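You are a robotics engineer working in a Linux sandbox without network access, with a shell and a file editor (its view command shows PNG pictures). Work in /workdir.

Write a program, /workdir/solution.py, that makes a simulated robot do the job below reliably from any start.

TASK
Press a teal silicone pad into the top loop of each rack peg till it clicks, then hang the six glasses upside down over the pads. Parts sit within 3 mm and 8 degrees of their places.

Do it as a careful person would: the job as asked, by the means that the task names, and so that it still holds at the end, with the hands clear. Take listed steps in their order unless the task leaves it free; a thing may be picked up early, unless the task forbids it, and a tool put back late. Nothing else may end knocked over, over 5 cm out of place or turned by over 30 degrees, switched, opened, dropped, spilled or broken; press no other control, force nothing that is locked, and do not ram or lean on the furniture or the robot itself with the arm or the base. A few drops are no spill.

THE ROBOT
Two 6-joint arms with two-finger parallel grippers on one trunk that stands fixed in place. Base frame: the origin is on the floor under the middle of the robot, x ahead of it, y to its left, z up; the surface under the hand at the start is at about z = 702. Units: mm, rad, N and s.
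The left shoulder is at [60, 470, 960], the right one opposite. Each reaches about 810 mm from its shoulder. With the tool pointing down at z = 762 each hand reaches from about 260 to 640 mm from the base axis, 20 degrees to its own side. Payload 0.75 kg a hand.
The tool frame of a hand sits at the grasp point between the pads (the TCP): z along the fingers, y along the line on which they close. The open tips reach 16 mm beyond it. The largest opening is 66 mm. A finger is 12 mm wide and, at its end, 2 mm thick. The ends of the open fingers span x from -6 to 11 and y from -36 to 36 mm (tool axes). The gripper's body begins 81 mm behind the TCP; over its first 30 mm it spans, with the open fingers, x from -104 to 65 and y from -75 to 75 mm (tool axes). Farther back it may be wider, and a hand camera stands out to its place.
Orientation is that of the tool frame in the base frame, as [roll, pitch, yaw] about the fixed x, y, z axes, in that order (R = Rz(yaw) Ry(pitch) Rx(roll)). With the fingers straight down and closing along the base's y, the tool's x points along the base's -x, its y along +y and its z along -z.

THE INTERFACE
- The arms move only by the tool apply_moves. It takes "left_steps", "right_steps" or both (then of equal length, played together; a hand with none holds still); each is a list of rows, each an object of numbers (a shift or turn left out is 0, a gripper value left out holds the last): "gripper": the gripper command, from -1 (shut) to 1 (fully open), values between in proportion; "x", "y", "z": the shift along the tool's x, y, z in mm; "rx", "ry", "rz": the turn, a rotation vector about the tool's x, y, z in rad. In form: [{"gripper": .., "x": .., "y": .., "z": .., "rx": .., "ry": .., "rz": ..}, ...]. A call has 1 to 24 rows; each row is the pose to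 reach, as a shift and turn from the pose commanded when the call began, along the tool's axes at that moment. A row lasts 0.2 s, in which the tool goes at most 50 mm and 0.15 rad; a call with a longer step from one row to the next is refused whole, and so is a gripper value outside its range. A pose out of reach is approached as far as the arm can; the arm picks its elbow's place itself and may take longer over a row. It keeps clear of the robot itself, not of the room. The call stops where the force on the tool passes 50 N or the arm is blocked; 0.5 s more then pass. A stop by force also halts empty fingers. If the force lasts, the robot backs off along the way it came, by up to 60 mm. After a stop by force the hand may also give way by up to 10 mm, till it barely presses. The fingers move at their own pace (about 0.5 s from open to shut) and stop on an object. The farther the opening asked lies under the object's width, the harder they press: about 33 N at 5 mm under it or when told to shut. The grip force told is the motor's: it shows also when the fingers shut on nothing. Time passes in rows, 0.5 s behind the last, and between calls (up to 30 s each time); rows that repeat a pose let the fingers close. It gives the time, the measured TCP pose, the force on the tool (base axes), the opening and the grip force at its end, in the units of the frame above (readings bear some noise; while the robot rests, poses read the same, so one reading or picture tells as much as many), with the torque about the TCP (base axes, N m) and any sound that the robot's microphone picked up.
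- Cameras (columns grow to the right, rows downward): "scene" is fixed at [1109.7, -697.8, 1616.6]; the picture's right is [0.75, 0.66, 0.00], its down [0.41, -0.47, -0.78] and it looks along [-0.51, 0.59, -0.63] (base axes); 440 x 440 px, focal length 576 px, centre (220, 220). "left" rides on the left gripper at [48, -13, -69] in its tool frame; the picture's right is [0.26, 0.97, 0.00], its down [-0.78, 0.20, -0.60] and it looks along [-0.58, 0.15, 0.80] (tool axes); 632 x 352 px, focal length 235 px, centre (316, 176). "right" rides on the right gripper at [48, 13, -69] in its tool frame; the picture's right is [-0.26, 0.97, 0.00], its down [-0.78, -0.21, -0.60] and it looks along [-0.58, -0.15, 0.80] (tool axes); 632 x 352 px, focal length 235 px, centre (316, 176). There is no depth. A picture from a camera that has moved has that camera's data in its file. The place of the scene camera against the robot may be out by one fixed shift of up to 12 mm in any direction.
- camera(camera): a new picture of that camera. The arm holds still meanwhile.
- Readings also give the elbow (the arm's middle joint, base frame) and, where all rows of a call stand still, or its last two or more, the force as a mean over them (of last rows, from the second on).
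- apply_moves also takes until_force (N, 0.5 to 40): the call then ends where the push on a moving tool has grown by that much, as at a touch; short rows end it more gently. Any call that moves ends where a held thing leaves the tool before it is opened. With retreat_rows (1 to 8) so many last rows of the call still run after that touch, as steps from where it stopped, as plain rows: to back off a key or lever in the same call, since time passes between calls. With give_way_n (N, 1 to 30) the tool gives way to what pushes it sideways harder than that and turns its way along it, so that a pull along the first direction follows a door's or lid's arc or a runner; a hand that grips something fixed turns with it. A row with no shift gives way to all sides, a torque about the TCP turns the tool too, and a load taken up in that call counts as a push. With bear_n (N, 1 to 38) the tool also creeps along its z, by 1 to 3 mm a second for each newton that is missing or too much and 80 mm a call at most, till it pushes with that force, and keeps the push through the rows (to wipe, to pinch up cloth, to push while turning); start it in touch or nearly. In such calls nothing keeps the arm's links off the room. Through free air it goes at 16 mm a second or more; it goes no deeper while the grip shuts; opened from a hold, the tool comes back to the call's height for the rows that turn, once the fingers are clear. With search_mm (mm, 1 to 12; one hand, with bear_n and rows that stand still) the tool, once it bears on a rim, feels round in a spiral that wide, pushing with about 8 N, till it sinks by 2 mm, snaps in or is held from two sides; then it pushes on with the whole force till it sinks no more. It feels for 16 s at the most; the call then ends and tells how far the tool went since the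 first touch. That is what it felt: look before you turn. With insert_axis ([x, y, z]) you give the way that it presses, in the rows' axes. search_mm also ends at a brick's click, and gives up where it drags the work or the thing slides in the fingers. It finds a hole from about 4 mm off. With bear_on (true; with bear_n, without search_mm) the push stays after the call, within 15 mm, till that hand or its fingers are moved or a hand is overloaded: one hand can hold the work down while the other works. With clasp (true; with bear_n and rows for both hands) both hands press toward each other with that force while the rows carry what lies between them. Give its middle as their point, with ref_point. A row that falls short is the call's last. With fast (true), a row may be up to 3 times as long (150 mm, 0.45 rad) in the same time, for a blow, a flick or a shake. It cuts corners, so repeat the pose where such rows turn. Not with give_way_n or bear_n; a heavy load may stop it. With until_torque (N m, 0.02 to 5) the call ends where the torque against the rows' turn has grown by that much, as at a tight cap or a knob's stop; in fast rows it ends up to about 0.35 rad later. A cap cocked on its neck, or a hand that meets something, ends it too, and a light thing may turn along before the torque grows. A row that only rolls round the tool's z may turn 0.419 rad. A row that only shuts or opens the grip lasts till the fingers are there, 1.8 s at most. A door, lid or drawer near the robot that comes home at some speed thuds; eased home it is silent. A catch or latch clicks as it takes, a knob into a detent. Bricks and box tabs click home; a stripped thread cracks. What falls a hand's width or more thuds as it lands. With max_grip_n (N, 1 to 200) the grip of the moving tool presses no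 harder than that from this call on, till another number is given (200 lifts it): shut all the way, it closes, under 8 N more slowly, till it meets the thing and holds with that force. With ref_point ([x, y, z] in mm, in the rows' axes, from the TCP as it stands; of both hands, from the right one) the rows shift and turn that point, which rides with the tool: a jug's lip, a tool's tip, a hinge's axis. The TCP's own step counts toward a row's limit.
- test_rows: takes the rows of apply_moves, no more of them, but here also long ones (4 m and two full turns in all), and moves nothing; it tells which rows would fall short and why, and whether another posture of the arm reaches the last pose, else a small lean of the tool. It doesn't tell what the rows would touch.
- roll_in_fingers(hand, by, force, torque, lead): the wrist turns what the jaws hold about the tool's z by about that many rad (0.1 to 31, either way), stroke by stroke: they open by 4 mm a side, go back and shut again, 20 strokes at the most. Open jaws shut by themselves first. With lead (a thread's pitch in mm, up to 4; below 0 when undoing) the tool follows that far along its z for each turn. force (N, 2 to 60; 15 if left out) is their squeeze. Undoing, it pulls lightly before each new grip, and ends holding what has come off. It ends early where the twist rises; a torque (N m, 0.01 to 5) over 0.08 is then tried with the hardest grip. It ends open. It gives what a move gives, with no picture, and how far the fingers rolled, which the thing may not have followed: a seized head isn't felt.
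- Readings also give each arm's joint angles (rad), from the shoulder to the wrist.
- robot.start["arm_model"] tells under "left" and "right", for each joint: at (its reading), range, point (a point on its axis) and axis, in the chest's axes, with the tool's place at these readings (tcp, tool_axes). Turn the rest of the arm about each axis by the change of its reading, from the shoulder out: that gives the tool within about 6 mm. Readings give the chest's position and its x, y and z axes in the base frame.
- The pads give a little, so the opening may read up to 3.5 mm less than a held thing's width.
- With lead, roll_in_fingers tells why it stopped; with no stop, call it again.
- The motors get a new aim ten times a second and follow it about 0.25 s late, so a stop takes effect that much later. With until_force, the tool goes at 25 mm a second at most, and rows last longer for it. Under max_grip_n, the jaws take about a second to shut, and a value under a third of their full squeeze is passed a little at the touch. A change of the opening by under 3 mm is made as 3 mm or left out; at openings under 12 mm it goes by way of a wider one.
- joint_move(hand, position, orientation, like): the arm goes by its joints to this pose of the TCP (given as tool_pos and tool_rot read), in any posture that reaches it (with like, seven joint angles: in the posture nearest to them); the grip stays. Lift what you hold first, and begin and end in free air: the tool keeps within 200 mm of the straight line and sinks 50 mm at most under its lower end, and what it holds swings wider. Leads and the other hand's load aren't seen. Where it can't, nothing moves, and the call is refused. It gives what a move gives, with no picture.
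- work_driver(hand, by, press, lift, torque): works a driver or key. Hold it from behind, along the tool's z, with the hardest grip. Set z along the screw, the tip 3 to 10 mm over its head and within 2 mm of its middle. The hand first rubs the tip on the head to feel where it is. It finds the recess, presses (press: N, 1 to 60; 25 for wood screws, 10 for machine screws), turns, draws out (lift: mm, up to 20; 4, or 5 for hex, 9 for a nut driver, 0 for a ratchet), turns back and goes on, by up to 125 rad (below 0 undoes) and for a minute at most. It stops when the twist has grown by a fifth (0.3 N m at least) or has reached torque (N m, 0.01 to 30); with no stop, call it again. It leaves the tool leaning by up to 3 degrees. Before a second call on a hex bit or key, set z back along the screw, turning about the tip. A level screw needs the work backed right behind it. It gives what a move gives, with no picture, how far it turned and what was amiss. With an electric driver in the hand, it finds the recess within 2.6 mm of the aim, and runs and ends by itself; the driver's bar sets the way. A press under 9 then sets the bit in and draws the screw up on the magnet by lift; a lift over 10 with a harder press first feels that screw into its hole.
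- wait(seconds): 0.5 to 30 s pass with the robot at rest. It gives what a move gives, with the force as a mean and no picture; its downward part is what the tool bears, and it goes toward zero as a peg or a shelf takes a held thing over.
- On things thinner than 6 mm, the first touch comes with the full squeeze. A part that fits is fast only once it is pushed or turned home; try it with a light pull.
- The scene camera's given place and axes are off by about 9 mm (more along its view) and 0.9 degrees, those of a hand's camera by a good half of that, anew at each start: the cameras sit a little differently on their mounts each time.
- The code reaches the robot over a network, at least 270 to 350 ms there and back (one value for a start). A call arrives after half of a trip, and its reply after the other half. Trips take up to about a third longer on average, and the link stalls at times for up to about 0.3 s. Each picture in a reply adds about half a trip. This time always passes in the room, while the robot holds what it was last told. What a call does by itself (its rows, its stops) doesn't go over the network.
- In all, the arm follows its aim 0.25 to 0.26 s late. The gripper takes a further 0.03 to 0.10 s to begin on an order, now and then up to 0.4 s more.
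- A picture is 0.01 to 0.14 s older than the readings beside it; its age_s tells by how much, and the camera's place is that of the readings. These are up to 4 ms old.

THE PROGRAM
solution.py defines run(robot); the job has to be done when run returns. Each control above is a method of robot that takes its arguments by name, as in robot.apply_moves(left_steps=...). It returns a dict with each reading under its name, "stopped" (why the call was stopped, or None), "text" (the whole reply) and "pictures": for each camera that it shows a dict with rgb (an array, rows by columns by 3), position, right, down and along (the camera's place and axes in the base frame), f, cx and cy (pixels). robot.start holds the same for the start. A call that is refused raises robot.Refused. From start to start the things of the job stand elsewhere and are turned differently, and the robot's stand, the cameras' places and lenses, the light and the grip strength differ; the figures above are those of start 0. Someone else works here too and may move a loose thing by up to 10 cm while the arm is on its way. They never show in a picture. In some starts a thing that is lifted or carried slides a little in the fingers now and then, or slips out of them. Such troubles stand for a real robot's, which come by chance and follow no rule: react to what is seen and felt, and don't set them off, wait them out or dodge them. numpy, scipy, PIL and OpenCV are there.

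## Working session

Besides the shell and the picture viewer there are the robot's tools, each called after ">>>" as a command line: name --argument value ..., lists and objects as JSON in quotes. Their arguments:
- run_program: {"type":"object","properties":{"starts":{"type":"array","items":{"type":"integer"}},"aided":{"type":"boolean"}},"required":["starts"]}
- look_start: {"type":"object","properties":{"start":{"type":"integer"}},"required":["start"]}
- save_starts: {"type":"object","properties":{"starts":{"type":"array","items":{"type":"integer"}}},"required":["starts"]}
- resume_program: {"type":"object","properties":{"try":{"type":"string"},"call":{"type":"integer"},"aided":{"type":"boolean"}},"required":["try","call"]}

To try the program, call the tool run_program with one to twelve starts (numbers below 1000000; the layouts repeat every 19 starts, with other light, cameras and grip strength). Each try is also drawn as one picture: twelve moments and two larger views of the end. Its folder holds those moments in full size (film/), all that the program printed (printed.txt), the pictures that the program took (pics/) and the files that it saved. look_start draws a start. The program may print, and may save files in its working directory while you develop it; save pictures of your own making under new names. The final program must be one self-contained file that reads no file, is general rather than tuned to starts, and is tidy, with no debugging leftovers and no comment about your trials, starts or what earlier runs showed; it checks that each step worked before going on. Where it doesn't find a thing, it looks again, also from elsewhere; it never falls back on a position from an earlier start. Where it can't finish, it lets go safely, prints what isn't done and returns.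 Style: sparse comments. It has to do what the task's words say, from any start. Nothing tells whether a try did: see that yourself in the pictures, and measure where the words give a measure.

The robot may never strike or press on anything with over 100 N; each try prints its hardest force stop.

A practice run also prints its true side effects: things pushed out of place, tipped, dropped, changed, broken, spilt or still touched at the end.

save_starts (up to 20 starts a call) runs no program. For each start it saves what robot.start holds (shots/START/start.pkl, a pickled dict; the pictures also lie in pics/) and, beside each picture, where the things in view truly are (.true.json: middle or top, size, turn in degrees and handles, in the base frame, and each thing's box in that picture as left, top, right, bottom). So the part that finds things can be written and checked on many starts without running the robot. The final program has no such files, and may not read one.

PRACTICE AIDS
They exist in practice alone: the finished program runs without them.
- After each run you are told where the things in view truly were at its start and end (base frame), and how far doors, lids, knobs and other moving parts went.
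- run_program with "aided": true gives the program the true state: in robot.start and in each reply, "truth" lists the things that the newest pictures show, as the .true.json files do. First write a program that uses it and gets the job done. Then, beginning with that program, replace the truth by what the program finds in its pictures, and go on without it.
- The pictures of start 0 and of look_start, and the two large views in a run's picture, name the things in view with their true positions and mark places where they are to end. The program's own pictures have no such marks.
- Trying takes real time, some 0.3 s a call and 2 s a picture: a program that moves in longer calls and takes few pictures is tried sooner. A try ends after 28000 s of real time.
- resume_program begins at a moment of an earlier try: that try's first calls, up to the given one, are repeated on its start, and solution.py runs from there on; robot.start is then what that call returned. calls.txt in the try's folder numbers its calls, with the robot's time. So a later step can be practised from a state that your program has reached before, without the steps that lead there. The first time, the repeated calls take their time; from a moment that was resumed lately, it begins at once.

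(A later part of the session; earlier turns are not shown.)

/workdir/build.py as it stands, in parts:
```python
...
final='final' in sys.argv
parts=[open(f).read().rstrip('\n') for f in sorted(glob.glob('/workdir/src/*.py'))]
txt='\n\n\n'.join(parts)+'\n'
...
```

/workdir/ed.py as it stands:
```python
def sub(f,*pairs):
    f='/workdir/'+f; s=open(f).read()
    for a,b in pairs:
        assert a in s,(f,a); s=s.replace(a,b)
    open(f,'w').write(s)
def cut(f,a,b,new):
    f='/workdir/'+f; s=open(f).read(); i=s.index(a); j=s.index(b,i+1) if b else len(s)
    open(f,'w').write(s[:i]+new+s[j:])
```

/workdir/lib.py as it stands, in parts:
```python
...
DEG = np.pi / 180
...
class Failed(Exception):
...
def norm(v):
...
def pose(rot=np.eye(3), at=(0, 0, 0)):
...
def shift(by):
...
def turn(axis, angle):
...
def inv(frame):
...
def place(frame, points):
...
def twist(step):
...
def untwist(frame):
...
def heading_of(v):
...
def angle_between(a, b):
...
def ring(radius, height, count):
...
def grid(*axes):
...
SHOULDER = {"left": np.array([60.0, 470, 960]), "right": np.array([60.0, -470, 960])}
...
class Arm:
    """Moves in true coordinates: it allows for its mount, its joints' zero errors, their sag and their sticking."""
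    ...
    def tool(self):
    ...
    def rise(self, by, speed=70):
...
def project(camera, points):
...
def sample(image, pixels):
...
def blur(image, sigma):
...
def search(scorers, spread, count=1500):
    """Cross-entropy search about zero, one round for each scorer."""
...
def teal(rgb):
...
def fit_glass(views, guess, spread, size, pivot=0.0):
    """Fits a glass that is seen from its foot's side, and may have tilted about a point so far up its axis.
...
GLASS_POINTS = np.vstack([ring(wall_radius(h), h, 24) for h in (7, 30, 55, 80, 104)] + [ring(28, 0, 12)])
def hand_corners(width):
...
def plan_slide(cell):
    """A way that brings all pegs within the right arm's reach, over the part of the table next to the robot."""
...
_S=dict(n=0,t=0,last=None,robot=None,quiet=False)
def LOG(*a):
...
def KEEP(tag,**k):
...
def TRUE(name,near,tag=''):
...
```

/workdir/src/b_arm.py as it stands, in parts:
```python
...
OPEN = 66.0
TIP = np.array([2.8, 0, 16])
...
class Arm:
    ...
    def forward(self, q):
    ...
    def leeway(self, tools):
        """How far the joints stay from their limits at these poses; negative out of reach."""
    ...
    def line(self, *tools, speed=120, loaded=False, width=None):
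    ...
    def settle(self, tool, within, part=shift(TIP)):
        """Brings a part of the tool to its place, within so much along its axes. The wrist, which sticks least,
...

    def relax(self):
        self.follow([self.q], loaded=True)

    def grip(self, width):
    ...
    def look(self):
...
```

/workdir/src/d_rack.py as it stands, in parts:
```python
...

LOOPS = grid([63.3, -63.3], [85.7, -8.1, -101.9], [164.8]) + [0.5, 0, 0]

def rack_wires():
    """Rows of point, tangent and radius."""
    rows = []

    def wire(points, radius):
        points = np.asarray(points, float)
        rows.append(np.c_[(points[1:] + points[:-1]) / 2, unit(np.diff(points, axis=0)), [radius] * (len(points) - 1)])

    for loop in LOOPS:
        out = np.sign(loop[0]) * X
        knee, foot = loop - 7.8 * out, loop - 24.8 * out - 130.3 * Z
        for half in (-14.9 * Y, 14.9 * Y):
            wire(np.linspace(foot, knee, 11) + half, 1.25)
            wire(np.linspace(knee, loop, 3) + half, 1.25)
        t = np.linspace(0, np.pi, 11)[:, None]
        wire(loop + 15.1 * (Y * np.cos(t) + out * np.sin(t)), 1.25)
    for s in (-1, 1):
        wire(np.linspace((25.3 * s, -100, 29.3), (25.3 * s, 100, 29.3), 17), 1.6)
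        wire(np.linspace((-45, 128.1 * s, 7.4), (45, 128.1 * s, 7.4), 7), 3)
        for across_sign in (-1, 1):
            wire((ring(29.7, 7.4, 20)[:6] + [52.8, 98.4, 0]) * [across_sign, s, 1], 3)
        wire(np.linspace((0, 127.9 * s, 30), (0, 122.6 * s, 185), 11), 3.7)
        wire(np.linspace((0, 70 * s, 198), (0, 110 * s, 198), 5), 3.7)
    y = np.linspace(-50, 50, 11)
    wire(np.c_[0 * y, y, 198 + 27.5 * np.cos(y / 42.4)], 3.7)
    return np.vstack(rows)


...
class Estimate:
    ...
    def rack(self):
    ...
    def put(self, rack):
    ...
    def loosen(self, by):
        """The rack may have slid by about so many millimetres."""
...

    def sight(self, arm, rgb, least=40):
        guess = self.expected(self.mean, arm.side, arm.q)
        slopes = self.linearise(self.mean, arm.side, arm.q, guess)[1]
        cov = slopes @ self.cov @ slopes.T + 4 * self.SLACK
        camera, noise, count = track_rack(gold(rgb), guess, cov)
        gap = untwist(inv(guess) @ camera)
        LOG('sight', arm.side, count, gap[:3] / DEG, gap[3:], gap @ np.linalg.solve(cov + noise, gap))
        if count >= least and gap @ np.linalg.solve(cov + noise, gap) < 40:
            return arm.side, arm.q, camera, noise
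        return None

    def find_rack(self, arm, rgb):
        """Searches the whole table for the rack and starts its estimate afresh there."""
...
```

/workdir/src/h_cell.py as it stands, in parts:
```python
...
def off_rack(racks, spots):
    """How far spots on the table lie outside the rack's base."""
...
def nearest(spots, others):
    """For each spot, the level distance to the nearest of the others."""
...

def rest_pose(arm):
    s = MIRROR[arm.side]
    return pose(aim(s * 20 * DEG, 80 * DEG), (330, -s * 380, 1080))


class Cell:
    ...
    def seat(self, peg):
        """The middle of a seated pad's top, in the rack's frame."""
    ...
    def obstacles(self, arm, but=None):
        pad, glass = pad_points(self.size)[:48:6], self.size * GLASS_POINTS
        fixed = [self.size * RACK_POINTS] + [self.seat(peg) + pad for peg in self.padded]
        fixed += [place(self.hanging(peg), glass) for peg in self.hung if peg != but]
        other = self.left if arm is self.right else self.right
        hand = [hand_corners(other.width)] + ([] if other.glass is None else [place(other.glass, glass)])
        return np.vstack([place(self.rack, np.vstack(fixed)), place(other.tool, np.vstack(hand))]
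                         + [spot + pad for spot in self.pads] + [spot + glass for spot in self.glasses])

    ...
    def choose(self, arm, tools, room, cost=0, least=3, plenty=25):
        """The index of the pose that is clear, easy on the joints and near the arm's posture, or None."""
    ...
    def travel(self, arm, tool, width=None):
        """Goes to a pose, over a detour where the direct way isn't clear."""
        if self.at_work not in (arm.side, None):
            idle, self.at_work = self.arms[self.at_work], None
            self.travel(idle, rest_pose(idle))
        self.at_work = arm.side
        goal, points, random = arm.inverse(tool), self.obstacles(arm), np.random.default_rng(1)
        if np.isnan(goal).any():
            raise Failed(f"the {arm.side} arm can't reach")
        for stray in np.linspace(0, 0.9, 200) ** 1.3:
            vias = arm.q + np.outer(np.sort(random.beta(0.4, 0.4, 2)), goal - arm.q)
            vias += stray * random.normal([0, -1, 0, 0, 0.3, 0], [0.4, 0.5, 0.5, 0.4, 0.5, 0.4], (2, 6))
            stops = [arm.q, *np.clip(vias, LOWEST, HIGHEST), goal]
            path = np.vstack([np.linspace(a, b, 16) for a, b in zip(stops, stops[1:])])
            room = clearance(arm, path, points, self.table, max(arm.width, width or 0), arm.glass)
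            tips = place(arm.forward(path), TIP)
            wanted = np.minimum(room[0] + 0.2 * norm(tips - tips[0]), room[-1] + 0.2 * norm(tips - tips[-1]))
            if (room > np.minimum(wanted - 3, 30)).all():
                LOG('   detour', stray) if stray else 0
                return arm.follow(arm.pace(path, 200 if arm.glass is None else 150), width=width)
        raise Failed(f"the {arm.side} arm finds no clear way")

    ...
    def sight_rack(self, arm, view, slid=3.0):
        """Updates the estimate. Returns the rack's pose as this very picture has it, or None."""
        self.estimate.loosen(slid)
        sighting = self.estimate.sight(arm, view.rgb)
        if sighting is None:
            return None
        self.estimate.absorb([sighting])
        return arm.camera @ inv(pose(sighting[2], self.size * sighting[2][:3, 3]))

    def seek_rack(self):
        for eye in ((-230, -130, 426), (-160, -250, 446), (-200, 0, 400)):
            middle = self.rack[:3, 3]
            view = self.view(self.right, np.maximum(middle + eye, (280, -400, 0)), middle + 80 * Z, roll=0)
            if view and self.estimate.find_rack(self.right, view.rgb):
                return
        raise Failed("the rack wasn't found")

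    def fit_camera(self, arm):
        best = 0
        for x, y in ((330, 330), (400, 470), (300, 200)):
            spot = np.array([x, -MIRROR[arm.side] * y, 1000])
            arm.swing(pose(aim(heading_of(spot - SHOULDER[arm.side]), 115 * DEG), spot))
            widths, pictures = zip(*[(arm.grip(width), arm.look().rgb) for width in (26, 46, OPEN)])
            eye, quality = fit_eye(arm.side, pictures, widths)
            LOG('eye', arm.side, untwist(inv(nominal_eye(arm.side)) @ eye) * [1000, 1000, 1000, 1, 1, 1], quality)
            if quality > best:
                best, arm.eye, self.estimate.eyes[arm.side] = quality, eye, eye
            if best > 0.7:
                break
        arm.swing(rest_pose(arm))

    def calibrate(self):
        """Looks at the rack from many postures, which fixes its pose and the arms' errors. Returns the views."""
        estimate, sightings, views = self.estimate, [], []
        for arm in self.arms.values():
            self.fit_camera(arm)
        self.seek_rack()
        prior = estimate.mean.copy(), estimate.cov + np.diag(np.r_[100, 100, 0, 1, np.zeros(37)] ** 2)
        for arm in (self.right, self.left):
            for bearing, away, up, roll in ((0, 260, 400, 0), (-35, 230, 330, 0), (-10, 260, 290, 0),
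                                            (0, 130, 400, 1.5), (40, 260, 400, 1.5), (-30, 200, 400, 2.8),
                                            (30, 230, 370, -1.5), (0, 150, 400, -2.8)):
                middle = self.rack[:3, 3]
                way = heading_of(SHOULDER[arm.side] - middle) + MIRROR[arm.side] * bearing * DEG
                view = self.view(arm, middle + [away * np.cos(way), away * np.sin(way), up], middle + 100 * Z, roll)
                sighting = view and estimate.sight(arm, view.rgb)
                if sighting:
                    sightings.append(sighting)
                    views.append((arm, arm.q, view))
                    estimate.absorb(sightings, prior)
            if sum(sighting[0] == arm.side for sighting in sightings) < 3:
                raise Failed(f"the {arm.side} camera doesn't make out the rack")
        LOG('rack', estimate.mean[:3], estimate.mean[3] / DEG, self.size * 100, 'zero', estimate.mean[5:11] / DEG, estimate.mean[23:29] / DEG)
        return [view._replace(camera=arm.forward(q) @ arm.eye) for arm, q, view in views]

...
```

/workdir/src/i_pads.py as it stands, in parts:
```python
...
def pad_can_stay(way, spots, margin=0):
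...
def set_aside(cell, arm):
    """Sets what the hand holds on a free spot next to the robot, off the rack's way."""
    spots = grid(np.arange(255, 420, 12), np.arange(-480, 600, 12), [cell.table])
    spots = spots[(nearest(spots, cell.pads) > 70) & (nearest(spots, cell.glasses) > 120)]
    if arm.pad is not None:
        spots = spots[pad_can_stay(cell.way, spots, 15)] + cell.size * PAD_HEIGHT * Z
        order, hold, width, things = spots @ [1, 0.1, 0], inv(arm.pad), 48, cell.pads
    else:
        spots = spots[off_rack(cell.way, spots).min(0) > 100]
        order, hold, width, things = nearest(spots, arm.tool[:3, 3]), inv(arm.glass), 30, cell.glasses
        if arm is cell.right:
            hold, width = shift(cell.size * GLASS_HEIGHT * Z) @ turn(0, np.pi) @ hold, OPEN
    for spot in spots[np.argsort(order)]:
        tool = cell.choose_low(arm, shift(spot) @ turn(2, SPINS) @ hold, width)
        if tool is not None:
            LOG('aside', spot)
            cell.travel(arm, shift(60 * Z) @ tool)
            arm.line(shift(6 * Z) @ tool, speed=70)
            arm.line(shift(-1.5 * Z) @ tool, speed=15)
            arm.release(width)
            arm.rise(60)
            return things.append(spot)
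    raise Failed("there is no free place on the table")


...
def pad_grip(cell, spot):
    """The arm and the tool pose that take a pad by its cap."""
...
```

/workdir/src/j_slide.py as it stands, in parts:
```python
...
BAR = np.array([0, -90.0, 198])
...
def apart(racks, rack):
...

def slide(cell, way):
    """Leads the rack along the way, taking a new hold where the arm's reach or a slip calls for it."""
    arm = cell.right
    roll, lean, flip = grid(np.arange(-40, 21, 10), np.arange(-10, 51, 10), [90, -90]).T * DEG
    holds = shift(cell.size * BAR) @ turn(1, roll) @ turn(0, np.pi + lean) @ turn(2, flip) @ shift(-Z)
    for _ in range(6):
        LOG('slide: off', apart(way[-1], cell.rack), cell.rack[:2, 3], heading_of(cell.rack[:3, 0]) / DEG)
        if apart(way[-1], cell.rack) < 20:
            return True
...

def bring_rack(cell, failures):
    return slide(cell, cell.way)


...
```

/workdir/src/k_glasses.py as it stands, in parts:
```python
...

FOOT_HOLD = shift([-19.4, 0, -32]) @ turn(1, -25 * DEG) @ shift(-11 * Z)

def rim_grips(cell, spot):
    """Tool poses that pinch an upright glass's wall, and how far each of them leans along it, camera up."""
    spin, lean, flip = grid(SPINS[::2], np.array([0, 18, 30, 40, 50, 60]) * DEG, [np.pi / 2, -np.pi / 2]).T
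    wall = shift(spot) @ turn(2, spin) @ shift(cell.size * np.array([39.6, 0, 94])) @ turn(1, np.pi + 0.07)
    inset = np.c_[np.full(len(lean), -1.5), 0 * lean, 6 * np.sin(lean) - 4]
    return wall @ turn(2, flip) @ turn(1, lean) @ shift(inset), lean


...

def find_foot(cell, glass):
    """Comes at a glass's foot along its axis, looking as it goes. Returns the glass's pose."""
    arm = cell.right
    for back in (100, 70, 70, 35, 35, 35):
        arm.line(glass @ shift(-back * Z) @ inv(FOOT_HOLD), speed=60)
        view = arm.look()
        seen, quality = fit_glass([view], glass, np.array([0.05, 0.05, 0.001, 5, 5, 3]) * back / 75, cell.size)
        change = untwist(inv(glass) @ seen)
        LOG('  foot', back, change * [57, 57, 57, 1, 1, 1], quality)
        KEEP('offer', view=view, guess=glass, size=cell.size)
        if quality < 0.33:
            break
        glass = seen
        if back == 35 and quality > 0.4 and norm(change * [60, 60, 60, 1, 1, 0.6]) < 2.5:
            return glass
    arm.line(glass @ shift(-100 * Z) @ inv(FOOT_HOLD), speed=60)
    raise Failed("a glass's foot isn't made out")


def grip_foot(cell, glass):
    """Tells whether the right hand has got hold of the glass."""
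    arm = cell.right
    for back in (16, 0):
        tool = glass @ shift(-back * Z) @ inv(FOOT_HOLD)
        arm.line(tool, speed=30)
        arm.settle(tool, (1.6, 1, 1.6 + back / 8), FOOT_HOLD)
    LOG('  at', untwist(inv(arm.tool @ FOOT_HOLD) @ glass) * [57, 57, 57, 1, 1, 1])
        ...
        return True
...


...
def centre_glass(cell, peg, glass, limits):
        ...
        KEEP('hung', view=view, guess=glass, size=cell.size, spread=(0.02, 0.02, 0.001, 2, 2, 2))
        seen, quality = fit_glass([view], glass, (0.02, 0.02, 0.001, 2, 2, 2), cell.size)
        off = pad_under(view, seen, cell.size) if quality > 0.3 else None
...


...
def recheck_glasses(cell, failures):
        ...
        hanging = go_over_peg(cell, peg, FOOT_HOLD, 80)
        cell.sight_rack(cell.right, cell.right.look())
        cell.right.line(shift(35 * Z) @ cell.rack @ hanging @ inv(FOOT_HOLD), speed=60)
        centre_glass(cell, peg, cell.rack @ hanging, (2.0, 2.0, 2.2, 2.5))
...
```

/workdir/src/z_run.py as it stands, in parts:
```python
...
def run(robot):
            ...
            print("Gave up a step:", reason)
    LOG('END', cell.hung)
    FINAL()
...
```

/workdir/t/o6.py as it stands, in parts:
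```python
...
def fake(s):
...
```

```bash
cd /workdir && cat t/o6.py | head -20; cat > /tmp/e.py <<'EOF'
import sys; sys.path.insert(0,'/workdir')
from ed import *
# rack model
sub('src/d_rack.py',('grid([63.3, -63.3], [85.7, -8.1, -101.9], [164.8]) + [0.5, 0, 0]','grid([64.2, -63.3], [86.7, -8.6, -101.9], [165])'),
('loop - 7.8 * out, loop - 24.8 * out - 130.3 * Z','loop - 8.5 * out - 1.5 * Z, loop - 23.2 * out + [3, 0, -130.3]'),
('(-14.9 * Y, 14.9 * Y)','(-15.05 * Y, 15.05 * Y)'),('15.1 * (Y','15.6 * (Y'),
('(25.3 * s, -100, 29.3), (25.3 * s, 100, 29.3)','(0.6 + 25.5 * s, -100, 29), (0.6 + 25.5 * s, 100, 29)'),('128.1','129.6'),
('ring(29.7, 7.4, 20)[:6] + [52.8, 98.4, 0]','ring(30.6, 7.4, 20)[:6] + [53.1, 98.9, 0]'),('122.6','123.3'),('198 + 27.5 * np.cos(y / 42.4)','198.2 + 28 * np.cos(y / 42.1)'),
('def sight(self, arm, rgb, least=40):','def sight(self, arm, rgb, least):'),
("""        if count >= least""","""        KEEP('sight', rgb=rgb, guess=guess, camera=camera, count=count, cov=cov)
        if count >= least"""))
sub('src/h_cell.py',('self.estimate.sight(arm, view.rgb)','self.estimate.sight(arm, view.rgb, 60 if self.hung else 27)'),('view and estimate.sight(arm, view.rgb)','view and estimate.sight(arm, view.rgb, 50)'),
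('''            tips = place(arm.forward(path), TIP)
            wanted = np.minimum(room[0] + 0.2 * norm(tips - tips[0]), room[-1] + 0.2 * norm(tips - tips[-1]))
            if (room > np.minimum(wanted - 3, 30)).all():
''','''            tools = arm.forward(path)
            tips = place(tools, TIP)
            height = place(tools, np.vstack([hand_corners(OPEN)] + load))[..., 2].min(1) - self.table
            if opens_up(room, tips, 0.2, 30) and opens_up(height, tips[:, :2], 0.5, 130):
'''),
('''        for stray in np.linspace(0, 0.9, 200) ** 1.3:
''','''        load = [] if arm.glass is None else [place(arm.glass, GLASS_POINTS)]
        for stray in np.linspace(0, 0.9, 300) ** 1.3:
'''),
('''def rest_pose''','''def opens_up(gaps, path, slope, enough):
    """Whether a gap is wide enough all along a path; it may narrow toward both ends."""
    wanted = np.minimum(gaps[0] + slope * norm(path - path[0]), gaps[-1] + slope * norm(path - path[-1]))
    return (gaps > np.minimum(wanted - 15 * slope, enough)).all()


def rest_pose'''))
cut('src/h_cell.py','    def seek_rack','    def fit_camera','''    def find_rack_by_pads(self, view):
        """Hung glasses hide the rack's wires, but the pads show through them."""
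        colour = np.float32(teal(view.rgb) > 0.15)
        discs = [np.vstack([self.seat(peg) + ring(radius, 0, 8) for peg in self.padded]) for radius in (10, 24)]

        def score(steps, sigma):
            cameras = inv(self.rack @ twist(steps)) @ view.camera
            return np.subtract(*[sample(blur(colour, sigma), project(cameras, disc)).mean(1) for disc in discs])

        step = search([lambda d, s=s: score(d, s) for s in (10, 10, 8, 6, 4, 3, 3)], (0, 0, 0.2, 35, 35, 0), 6000)
        LOG('  by pads', step * [57, 57, 57, 1, 1, 1], score(step[None], 2))
        KEEP('bypads', view=view, rack=self.rack @ twist(step), size=self.size)
        if score(step[None], 2)[0] < 0.45:
            return False
        self.estimate.put(self.rack @ twist(step))
        return True

    def seek_rack(self):
        for eye in ((-130, -90, 430), (-230, -130, 426), (-160, -250, 446), (-200, 0, 400))[not self.hung:]:
            middle = self.rack[:3, 3]
            view = self.view(self.right, np.maximum(middle + eye, (280, -400, 0)), middle + 100 * Z, roll=0)
            if view and (self.find_rack_by_pads(view) if self.hung else self.estimate.find_rack(self.right, view.rgb)):
                TRUE('glass rack', self.rack[:3, 3] + 114.5 * Z)
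                return
        raise Failed("the rack wasn't found")

''')
cut('src/j_slide.py','def slide','def bring_rack','''def choose_hold(cell, ahead):
    """A hold on the handle, and how many of the poses ahead the arm can follow with it."""
    arm = cell.right
    roll, lean, flip = grid(np.arange(-40, 21, 10), np.arange(-10, 51, 10), [90, -90]).T * DEG
    holds = shift(cell.size * BAR) @ turn(1, roll) @ turn(0, np.pi + lean) @ turn(2, flip) @ shift(-Z)
    tools, points = cell.rack @ holds, cell.obstacles(arm)
    runs = np.cumprod(arm.leeway(ahead[:, None] @ holds) > 0.1, 0).sum(0)
    points = points[norm(points - place(cell.rack, cell.size * BAR)) > 36]
    room = np.minimum(cell.room(arm, tools, 30, points=points), cell.room(arm, tools @ shift(-45 * Z), 30))
    best = cell.choose(arm, tools, np.where(runs > 0, room, -np.inf), 15 * np.abs(roll) + 8 * lean - 10 * runs)
    if best is None:
        raise Failed("the rack's handle is out of reach")
    LOG('  hold', roll[best] / DEG, lean[best] / DEG, flip[best] / DEG, room[best], runs[best])
    return holds[best], runs[best]


def slide(cell, way):
    """Leads the rack along the way, taking a new hold where the arm's reach or a slip calls for it."""
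    arm = cell.right
    for near_enough in (20, 22, 25, 30, 35):
        cell.seek_rack()
        LOG('slide: off', apart(way[-1], cell.rack), cell.rack[:2, 3], heading_of(cell.rack[:3, 0]) / DEG)
        TRUE('tray', cell.rack[:3, 3] + 8 * Z)
        if apart(way[-1], cell.rack) < near_enough:
            return True
        ahead = way[min(np.argmin(apart(way, cell.rack)) + 1, len(way) - 1):]
        hold, count = choose_hold(cell, ahead)
        cell.travel(arm, cell.rack @ hold @ shift(-45 * Z), width=30)
        cell.sight_rack(arm, arm.look())
        arm.line(cell.rack @ hold, speed=60)
        arm.settle(cell.rack @ hold, 1.5)
        try:
            if 2 < arm.grip(0) < 12:
                arm.drag(ahead[:count] @ hold)
        finally:
            cell.estimate.put(arm.tool @ inv(hold))
            cell.estimate.loosen(10)
            arm.relax()
            arm.grip(30)
            arm.line(arm.tool @ shift(-45 * Z), speed=60)
    raise Failed("the rack doesn't slide to its place")


''')
sub('src/b_arm.py',('''    def relax(self):''','''    def drag(self, tools):
        """Leads a load along these poses, keeping ahead of it by as much as the soft joints give."""
        lead = np.zeros(3)
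        for part in np.array_split(tools, -(-len(tools) // 4)) + [tools[-1:]]:
            for share in (1, 0.5, 0):
                if self.leeway(shift(share * lead) @ part).min() > 0:
                    self.line(*(shift(share * lead) @ part), speed=45, loaded=True)
                    break
            lead = np.clip((self.forward(self.goal) - self.tool)[:3, 3], -35, 35) * [1, 1, 0]
            LOG('  lag', (self.tool - part[-1])[:3, 3], 'lead', lead[:2], share, self.width, self.force)

    def relax(self):'''))
cut('src/k_glasses.py','def find_foot','def grip_foot','''def find_foot(cell, glass):
    """Comes at an offered glass along its axis, looking as it goes. Returns the glass's pose."""
    arm, views = cell.right, []
    for back in (100, 70, 35):
        arm.line(glass @ shift(-back * Z) @ inv(FOOT_HOLD), speed=60)
        views.append(arm.look())
        KEEP('offer', view=views[-1], guess=glass, size=cell.size)
        for share in (back / 90, 0.35):
            spread = share * np.array([0.06, 0.06, 0.001, 3, 3, 3])
            glass, quality = fit_glass(views, glass, spread, cell.size, pivot=PINCH_HEIGHT)
        LOG('  foot', back, untwist(inv(arm.tool @ FOOT_HOLD @ shift(back * Z)) @ glass) * [57, 57, 57, 1, 1, 1], quality)
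        if quality < 0.36:
            arm.line(glass @ shift(-100 * Z) @ inv(FOOT_HOLD), speed=60)
            raise Failed("an offered glass isn't made out")
    return glass


''')
sub('src/k_glasses.py',('[39.6, 0, 94]','[39.6, 0, PINCH_HEIGHT]'),('FOOT_HOLD = ','PINCH_HEIGHT = 94.0\nFOOT_HOLD = '),
('''        cell.sight_rack(cell.right, cell.right.look())
''',''),('(0.02, 0.02, 0.001, 2, 2, 2), cell.size','(0.02, 0.02, 0.001, 3, 3, 2), cell.size'))
sub('src/z_run.py',("LOG('END', cell.hung)","LOG('END', np.array(list(cell.hung.values())))"))
EOF
python /tmp/e.py; python build.py
```

```text
import sys,time; sys.path.insert(0,'/workdir'); sys.path.insert(0,'/workdir/t')
from lib import *
import lib
from tru import truth,start
from lay import base,P
class R: pass
def fake(s):
    r=R(); r.start=start(s); c=Cell(r); T=truth(s); t=T['rack'][0]
    c.estimate.mean[:4]=*t['centre'][:2],t['foot_top_z'][0],(t['yaw']+90)*DEG
    c.glasses=[np.r_[g['centre'][:2],c.table] for g in T['glass']]; c.pads=[np.r_[g['centre'][:2],c.table+16] for g in T['pad']]
    for a in c.arms.values(): a.q=a.goal=a.inverse(rest_pose(a))
    return c
if __name__=='__main__':
  ims=[]; lib._S['quiet']=True
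  for s in range(19):
    c=fake(s); way=plan_slide(c); im=base(s); out=np.vstack([ring(32,0,16)[i*4:i*4+5]+np.multiply(q,(55,100,0)) for i,q in enumerate(((1,1,0),(-1,1,0),(-1,-1,0),(1,-1,0)))])
    L=[]
    for p in list(c.pads):
        keep=c.pads; c.pads=[q for q in keep if q is not p]; T,lean=pad_grips(c,p); g=choose_low(c,c.right,T,52,50*lean); c.pads=keep; L.append(None if g is None else round(angle_between(g[:3,2],-Z)/DEG))
    for w in way[[7,9,11,13,15]]: cv2.polylines(im,[np.array([P(b) for b in place(w,out)])],True,(200,150,0))
```

```bash
cd /workdir && cat > /tmp/e.py <<'EOF'
import sys; sys.path.insert(0,'/workdir')
from ed import *
sub('src/h_cell.py',("""                TRUE('glass rack', self.rack[:3, 3] + 114.5 * Z)
                return
""","""                self.sight_rack(self.right, view)
                TRUE('glass rack', self.rack[:3, 3] + 114.5 * Z)
                return
"""))
sub('src/i_pads.py',("""    spots = grid(np.arange(255, 420, 12), np.arange(-480, 600, 12), [cell.table])
    spots = spots[(nearest(spots, cell.pads) > 70) & (nearest(spots, cell.glasses) > 120)]
""","""    spots = grid(np.arange(240, 420, 10), np.arange(-480, 600, 10), [cell.table])
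    spots = spots[(nearest(spots, cell.pads) > 58) & (nearest(spots, cell.glasses) > 120)]
    spots = spots[(spots[:, 0] < 335) | (off_rack(cell.way[0], spots) < 200) | (spots[:, 1] > 0)]
"""))
EOF
python /tmp/e.py; python build.py; cat > t/o12.py <<'EOF'
import sys,time; sys.path.insert(0,'/workdir'); sys.path.insert(0,'/workdir/t')
from o6 import *
lib._S['quiet']=True
def follow(self,path,loaded=False,rest=2,width=None):
    self.q=self.goal=path[-1]
    if width is not None: self.width=width
Arm.follow=follow
strays=[]
def LOG2(*a):
    if 'detour' in a[0]: strays.append(a[1])
lib.LOG=LOG2
for s in range(19):
    c=fake(s); c.way=plan_slide(c); out=[]; t0=time.time(); strays.clear()
    try:
      while True:
        pads=[i for i,p in enumerate(c.pads) if not pad_can_stay(c.way,p)]; pads.sort(key=lambda i: norm(c.pads[i]-SHOULDER['right']))
        if not pads: break
        spot=c.pads.pop(pads[0]); arm,grip=pad_grip(c,spot); c.travel(arm,shift(60*Z)@grip,52); arm.line(grip)
        arm.pad=inv(arm.tool)@pose(turn(2,heading_of(arm.tool[:3,1])-np.pi/2),spot); arm.width=31; arm.rise(60); set_aside(c,arm); out.append('%s%d:%d,%d'%(arm.side[0],angle_between(grip[:3,2],-Z)/DEG+.5,*c.pads[-1][:2]))
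    except Failed as e: out.append(str(e))
    L=[]
    for i in range(len(c.pads)):
        p=c.pads.pop(i)
        try: arm,grip=pad_grip(c,p); L.append('%s%d'%(arm.side[0],angle_between(grip[:3,2],-Z)/DEG+.5))
        except Failed: L.append('X')
        c.pads.insert(i,p)
    print(s,*out,'|',*L,'stray %.2f'%max(strays+[0]),'%.1fs'%(time.time()-t0))
EOF
python t/o12.py
```

```text
0 r0:250,-140 r0:250,-80 r0:290,-430 r15:240,-480 | r0 r0 r0 r0 r15 r15 stray 0.20 1.4s
1 r15:240,-480 r0:250,-360 r0:270,-420 r0:250,-70 r0:250,-10 | r0 r15 r15 r15 r0 r0 stray 0.17 1.4s
2 r0:280,-450 r0:250,-60 r0:250,0 r0:330,-480 r30:240,-400 | r0 r15 r0 r0 r15 r15 stray 0.18 1.5s
3 r0:280,-400 r0:250,-80 r0:290,-480 r15:240,-450 | r15 r0 r15 r15 r15 r15 stray 0.42 2.1s
4 r0:250,-320 r0:250,-70 r0:280,-370 r30:240,-480 | r0 r0 r15 r15 r15 r15 stray 0.18 1.5s
5 r0:280,-430 r0:250,-130 r15:240,-480 r15:240,-70 r0:250,-10 r30:240,50 | r15 r15 r15 r15 r0 r15 stray 0.44 2.6s
6 r0:250,-140 r0:280,-430 r0:250,-80 r15:240,-480 r15:240,-20 r30:240,40 | r0 r15 r0 r15 r15 r15 stray 0.18 1.6s
7 r0:260,-330 r0:250,-80 r0:250,-20 r0:290,-390 | r0 r0 r15 r0 r0 r15 stray 0.14 1.5s
8 r30:240,-480 r0:250,-350 r0:280,-430 r15:240,-90 | r0 r0 r15 r15 r15 r15 stray 0.23 1.4s
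9 r0:260,-390 r0:280,-480 r0:250,-120 r0:250,-60 | r30 r0 r15 r15 r0 r0 stray 0.23 1.4s
10 r0:250,-120 r0:250,-60 r0:250,0 r15:240,-480 r15:250,-420 r0:300,-480 | r0 r0 r0 r15 r15 r15 stray 0.40 2.3s
11 r0:270,-430 r0:250,-140 r0:250,-80 r0:250,-20 r0:300,-480 r0:250,40 | r15 r0 r0 r0 r15 r0 stray 0.23 1.8s
12 r0:250,-150 r0:250,-90 r0:250,-30 r0:250,30 r15:240,-480 | r0 r0 r0 r0 r0 r15 stray 0.18 1.7s
13 r0:280,-420 r0:250,-80 r0:290,-480 r0:250,-20 r15:240,40 r30:300,10 | r15 r0 r15 r0 r15 r0 stray 0.27 1.9s
14 r0:250,-140 r0:250,-80 r0:250,-20 r15:250,-480 r15:250,-420 l0:250,40 | r0 r15 l0 r30 r15 l0 stray 0.28 2.3s
15 r0:250,-150 r0:250,-90 r0:250,-30 r0:300,-480 r15:240,-480 r15:240,-420 | r0 r0 r0 r15 r15 r15 stray 0.38 2.2s
16 r0:250,-100 r0:280,-380 r0:250,-40 r0:300,-480 r0:250,20 r15:240,-480 | r0 r15 r0 r15 r0 r15 stray 0.23 2.5s
17 r0:270,-430 r0:250,-130 r0:250,-70 r0:250,-10 r30:240,-480 | r0 r15 r0 r0 r0 r15 stray 0.44 2.1s
18 r30:240,-480 r0:250,-140 r0:250,-80 r0:290,-450 r15:240,-420 r15:240,-20 | r15 r0 r0 r15 r15 r15 stray 0.23 2.1s
```

```bash
cd /workdir && python - <<'EOF'
import sys; sys.path.insert(0,'/workdir')
from ed import *
sub('src/i_pads.py',('np.arange(240, 420, 10), np.arange(-480, 600, 10)','np.arange(258, 420, 11), np.arange(-480, 600, 11)'),('cell.pads) > 58','cell.pads) > 65'),('< 335','< 340'))
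EOF
python build.py; python t/o12.py
```

```text
0 r0:258,-117 r0:291,-436 r0:258,-51 r15:258,15 | r0 r0 r0 r15 r0 r0 stray 0.11 1.0s
1 r15:258,-480 r0:258,-381 r0:258,-62 r0:258,4 r0:313,-436 | r0 r15 r15 r0 r0 r15 stray 0.33 1.7s
2 r0:280,-447 r0:258,-51 r0:258,15 there is no free place on the table | r30 r0 r15 r0 r0 stray 0.17 0.8s
3 r0:291,-480 r0:291,-414 r0:258,-73 r15:258,-7 | r15 r0 r15 r15 r0 r0 stray 0.32 1.4s
4 r0:258,-337 r0:291,-403 r0:258,-62 r30:258,-480 | r0 r0 r15 r15 r0 r15 stray 0.33 1.3s
5 r0:280,-436 r0:258,-117 r15:258,-51 r15:258,15 r0:335,-480 r30:324,-18 | r15 r0 r0 r0 r0 r0 stray 0.27 1.5s
6 r0:280,-436 r0:258,-128 r0:258,-62 r15:258,4 r15:335,-480 r30:324,-29 | r15 r0 r0 r0 r0 r0 stray 0.19 1.4s
7 r0:258,-326 r0:258,-73 r0:291,-392 r0:302,-480 | r0 r0 r15 r0 r15 r15 stray 0.23 1.2s
8 r30:258,-480 r0:258,-359 r0:258,-73 r15:258,-7 | r0 r0 r15 r15 r0 r0 stray 0.31 1.3s
9 r0:269,-414 r0:280,-480 r0:258,-117 r0:258,-51 | r30 r0 r15 r15 r0 r0 stray 0.17 1.2s
10 r0:258,-106 r0:291,-414 r0:258,-40 r15:258,-480 r15:258,26 r0:324,-480 | r0 r15 r0 r15 r0 r15 stray 0.41 2.0s
11 r0:269,-425 r0:258,-128 r0:258,-62 r0:258,4 r0:313,-480 r0:324,-29 | r15 r0 r0 r0 r0 r0 stray 0.23 1.5s
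12 r0:258,-139 r0:258,-73 r0:302,-480 r0:258,-7 r15:258,-425 | r0 r0 r0 r15 r0 r15 stray 0.23 1.7s
13 r0:280,-414 r0:291,-480 r0:258,-62 r0:258,4 there is no free place on the table | r30 r15 r15 r0 r0 stray 0.17 1.0s
14 r0:258,-128 r0:258,-62 r0:302,-480 r15:258,-425 r15:258,4 l0:324,-29 | r30 l0 r15 r15 l0 l0 stray 0.23 1.9s
15 r0:258,-139 r0:258,-73 r0:302,-480 r0:258,-7 r15:258,-425 r15:324,-51 | r0 r0 r15 r0 r15 r0 stray 0.47 2.0s
16 r0:280,-381 r0:258,-95 r0:302,-480 r0:258,-29 r0:258,37 r15:324,4 | r15 r0 r15 r0 r0 r0 stray 0.32 2.2s
17 r0:269,-425 r0:258,-117 r0:258,-51 r0:313,-480 there is no free place on the table | r0 r15 r0 r0 r15 stray 0.16 1.1s
18 r30:258,-480 r0:258,-128 r0:258,-62 r0:258,4 r15:258,-414 r15:324,-480 | r15 r0 r0 r0 r15 r0 stray 0.31 2.2s
```

```bash
cd /workdir && python - <<'EOF'
import sys; sys.path.insert(0,'/workdir')
from ed import *
sub('src/i_pads.py',('np.arange(-480, 600, 11)','np.arange(-601, 600, 11)'),('cell.pads) > 65','cell.pads) > 62'),
('(spots[:, 0] < 340) | (off_rack(cell.way[0], spots) < 200) | (spots[:, 1] > 0)','spots[:, 0] < 490 + 0.3 * spots[:, 1]'),
('spots @ [1, 0.1, 0], inv','spots[:, 0] + np.maximum(240 - nearest(spots, SHOULDER["right"]), 0) * 2, inv'))
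sub('src/h_cell.py',('''        return np.vstack([place(self.rack, np.vstack(fixed)), place(other.tool, np.vstack(hand))]''',
'''        stays_at = rest_pose(other) if self.at_work == other.side else other.tool
        return np.vstack([place(self.rack, np.vstack(fixed)), place(stays_at, np.vstack(hand))]'''))
EOF
python build.py; python t/o12.py
```

```text
0 r0:258,-62 r0:258,15 r0:258,-601 r15:291,-546 | r0 r0 r0 r0 r15 r15 stray 0.20 1.1s
1 r15:258,-18 r0:258,-326 r0:258,48 r0:258,-601 r0:291,-403 | r0 r0 r15 r0 r15 r15 stray 0.31 1.7s
2 r0:258,15 r0:258,-51 r0:258,-601 r15:291,-546 r30:291,-425 | r0 r0 r0 r15 r15 r15 stray 0.18 1.3s
3 r0:258,-7 r0:258,-73 r0:258,-601 r15:291,-403 | r15 r0 r0 r0 r15 r15 stray 0.42 2.1s
4 r0:258,-18 r0:258,-326 r0:258,48 r30:258,-601 | r0 r0 r0 r15 r0 r15 stray 0.33 1.3s
5 r0:258,-62 r0:258,15 r15:258,-601 r15:291,-546 r15:291,-414 r30:302,-480 | r0 r0 r15 r15 r15 r15 stray 0.31 1.8s
6 r0:258,-73 r0:258,4 r0:258,-601 r15:291,-546 r15:291,-414 r30:302,-480 | r0 r0 r15 r15 r15 r15 stray 0.33 1.7s
7 r0:258,-29 r0:258,48 r0:258,-326 r0:269,-601 | r0 r0 r0 r0 r15 r15 stray 0.23 1.2s
8 r30:258,-29 r0:258,48 r0:258,-326 r15:258,-601 | r0 r0 r0 r0 r15 r15 stray 0.42 2.1s
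9 r0:258,-40 r0:258,37 r0:258,-106 r0:258,-601 | r30 r0 r0 r0 r0 r15 stray 0.18 1.7s
10 r0:258,-51 r0:258,26 r0:258,-601 r15:291,-546 r15:291,-414 r0:302,-480 | r0 r0 r15 r0 r15 r15 stray 0.20 1.7s
11 r0:258,-73 r0:258,4 r0:258,-601 r0:291,-546 r0:291,-414 r0:302,-480 | r0 r0 r15 r15 r15 r15 stray 0.20 1.7s
12 r0:258,-84 r0:258,-7 r0:269,-601 r15:291,-535 r15:291,-425 | r0 r0 r0 r15 r15 r15 stray 0.31 1.6s
13 r0:258,-7 r0:258,-601 r0:291,-546 r0:291,-414 r15:302,-480 there is no free place on the table | r0 r15 r15 r15 r15 stray 0.23 1.6s
14 r0:258,-73 r0:258,4 r0:269,-601 r15:291,-535 r15:291,-414 l0:313,-29 | r0 r0 r15 r15 r15 r0 stray 0.23 1.8s
15 r0:258,-95 r0:258,15 r0:269,-590 r0:291,-40 r15:291,-524 r15:291,-425 | r0 r0 r15 r0 r15 r15 stray 0.47 2.0s
16 r0:258,-84 r0:258,37 r0:258,-601 r0:280,-370 r0:291,-546 r15:291,-29 | r0 r0 r15 r15 r15 r0 stray 0.27 1.9s
17 r0:258,-62 r0:258,-601 r0:291,-546 r0:291,-414 r30:302,-480 | r0 r0 r15 r15 r15 r15 stray 0.17 1.3s
18 r30:258,-73 r0:258,4 r0:258,-601 r0:291,-546 r15:291,-425 r15:324,-480 | r0 r0 r15 r15 r15 r15 stray 0.31 2.3s
```

```bash
cd /workdir && python - <<'EOF'
import sys; sys.path.insert(0,'/workdir')
from ed import *
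sub('src/i_pads.py',('spots[:, 0] + np.maximum(240 - nearest(spots, SHOULDER["right"]), 0) * 2, inv','spots @ [1, 0.1, 0], inv'))
EOF
python build.py; python t/o12.py
```

```text
0 r0:258,-601 r0:291,-546 r0:258,-117 r15:258,-491 | r0 r0 r15 r15 r0 r15 stray 0.20 1.2s
1 r15:258,-601 r0:269,-535 r0:258,-381 r0:280,-469 r0:258,-62 | r0 r15 r15 r15 r15 r0 stray 0.18 1.4s
2 r0:258,-601 r0:280,-535 r0:280,-447 r15:258,-51 r30:258,15 | r0 r15 r15 r15 r0 r0 stray 0.17 1.5s
3 r0:258,-601 r0:291,-546 r0:291,-480 r15:258,-425 | r15 r0 r15 r15 r15 r15 stray 0.23 1.8s
4 r0:269,-601 r0:258,-337 r0:291,-535 r30:258,-480 | r0 r0 r15 r15 r15 r15 stray 0.23 1.4s
5 r0:258,-601 r0:280,-535 r15:258,-469 r15:258,-403 r15:258,-117 r30:258,-51 | r15 r15 r15 r15 r0 r0 stray 0.33 1.9s
6 r0:258,-601 r0:280,-535 r0:280,-436 r15:258,-128 r15:258,-62 r30:258,4 | r15 r15 r15 r0 r0 r0 stray 0.17 1.4s
7 r0:269,-601 r0:258,-326 r0:302,-546 r0:258,-73 | r0 r0 r15 r15 r15 r0 stray 0.20 1.2s
8 r30:258,-601 r0:258,-359 r0:280,-535 r15:258,-469 | r0 r0 r15 r15 r15 r15 stray 0.23 1.5s
9 r0:258,-601 r0:269,-535 r0:269,-414 r0:258,-117 | r30 r0 r15 r15 r15 r0 stray 0.23 1.5s
10 r0:258,-601 r0:291,-546 r0:258,-106 r15:258,-491 r15:258,-425 r0:258,-40 | r15 r0 r0 r15 r15 r0 stray 0.41 1.9s
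11 r0:258,-601 r0:269,-535 r0:269,-425 r0:258,-128 r0:258,-62 r0:302,-480 | r15 r15 r15 r0 r0 r0 stray 0.33 1.7s
12 r0:269,-601 r0:258,-139 r0:302,-546 r0:258,-73 r15:258,-502 | r0 r15 r0 r0 r0 r15 stray 0.23 1.6s
13 r0:258,-601 r0:280,-535 r0:280,-414 r0:258,-62 r15:258,4 r30:313,-480 | r15 r15 r15 r0 r0 r15 stray 0.18 1.5s
14 r0:269,-601 r0:291,-535 r0:258,-128 r15:258,-480 r15:258,-414 l0:258,-62 | r15 r15 r0 r15 r15 r0 stray 0.23 1.9s
15 r0:269,-601 r0:291,-535 r0:258,-139 r0:258,-73 r15:258,-480 r15:258,-414 | r15 r15 r0 r0 r15 r15 stray 0.47 2.2s
16 r0:258,-601 r0:291,-546 r0:280,-381 r0:258,-95 r0:302,-480 r15:258,-29 | r15 r15 r15 r0 r15 r0 stray 0.23 1.9s
17 r0:258,-601 r0:269,-535 r0:269,-425 r0:258,-117 r30:258,-51 | r0 r15 r15 r15 r0 r0 stray 0.27 1.6s
18 r30:258,-601 r0:280,-535 r0:291,-469 r0:258,-128 r15:258,-414 r15:258,-62 | r15 r15 r15 r0 r15 r0 stray 0.23 1.8s
```

```bash
cd /workdir && python - <<'EOF'
import sys; sys.path.insert(0,'/workdir')
from ed import *
sub('src/i_pads.py',('spots @ [1, 0.1, 0], inv','spots[:, 0] + 0.5 * np.abs(spots[:, 1] + 200), inv'),('np.arange(-601,','np.arange(-623,'))
EOF
python build.py; python t/o12.py
```

```text
0 r0:258,-117 r0:258,-51 r0:258,15 r15:258,-403 | r0 r0 r0 r0 r0 r15 stray 0.20 1.0s
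1 r15:258,-326 r0:258,-62 r0:258,4 r0:269,-392 r0:280,-458 | r0 r15 r0 r0 r15 r15 stray 0.27 1.6s
2 r0:258,-51 r0:258,15 r0:280,-414 r0:280,-491 r30:258,-557 | r0 r0 r0 r15 r15 r15 stray 0.18 1.4s
3 r0:258,-73 r0:258,-7 r0:291,-403 r15:258,-458 | r15 r0 r0 r0 r15 r15 stray 0.42 1.9s
4 r0:258,-326 r0:258,-62 r0:258,4 r30:258,-392 | r0 r0 r15 r0 r0 r15 stray 0.33 1.3s
5 r0:258,-117 r0:258,-51 r15:258,-403 r15:258,15 r0:313,-18 r30:258,-469 | r0 r0 r15 r0 r0 r15 stray 0.39 1.8s
6 r0:258,-128 r0:258,-62 r0:258,4 r15:258,-403 r15:258,-469 r30:313,-29 | r0 r0 r0 r15 r15 r0 stray 0.23 1.4s
7 r0:258,-326 r0:258,-73 r0:258,-7 r0:291,-381 | r0 r0 r15 r0 r0 r15 stray 0.14 1.0s
8 r30:258,-326 r0:258,-73 r0:258,-7 r15:258,-392 | r0 r0 r15 r0 r0 r15 stray 0.41 1.7s
9 r0:258,-117 r0:258,-51 r0:258,15 r0:269,-403 | r30 r0 r0 r0 r0 r15 stray 0.17 1.6s
10 r0:258,-106 r0:258,-40 r0:258,26 r15:258,-403 r15:258,-469 r0:313,-7 | r0 r0 r0 r15 r15 r0 stray 0.40 1.7s
11 r0:258,-128 r0:258,-62 r0:258,4 r0:269,-403 r0:313,-29 r0:280,-469 | r0 r0 r0 r15 r0 r15 stray 0.33 1.8s
12 r0:258,-139 r0:258,-73 r0:258,-7 r0:313,-40 r15:258,-403 | r0 r0 r0 r0 r0 r15 stray 0.18 1.3s
13 r0:258,-62 r0:258,4 r0:280,-414 r0:291,-480 r15:258,-535 r30:258,-601 | r0 r0 r15 r15 r15 r15 stray 0.22 1.7s
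14 r0:258,-128 r0:258,-62 r0:258,4 r15:258,-403 r15:258,-469 l0:313,-29 | r0 r0 r0 r15 r15 r0 stray 0.38 1.9s
15 r0:258,-139 r0:258,-73 r0:258,-7 r0:313,-40 r15:258,-392 r15:258,-458 | r0 r0 r0 r0 r15 r15 stray 0.49 2.3s
16 r0:258,-95 r0:258,-29 r0:280,-370 r0:258,37 r0:313,4 r15:258,-436 | r0 r0 r15 r0 r0 r15 stray 0.20 2.0s
17 r0:258,-117 r0:258,-51 r0:269,-403 r0:280,-469 r30:258,-535 | r0 r0 r0 r15 r15 r15 stray 0.22 1.3s
18 r30:258,-128 r0:258,-62 r0:258,4 r0:291,-425 r15:258,-480 r15:258,-546 | r0 r0 r0 r15 r15 r15 stray 0.31 2.3s
```

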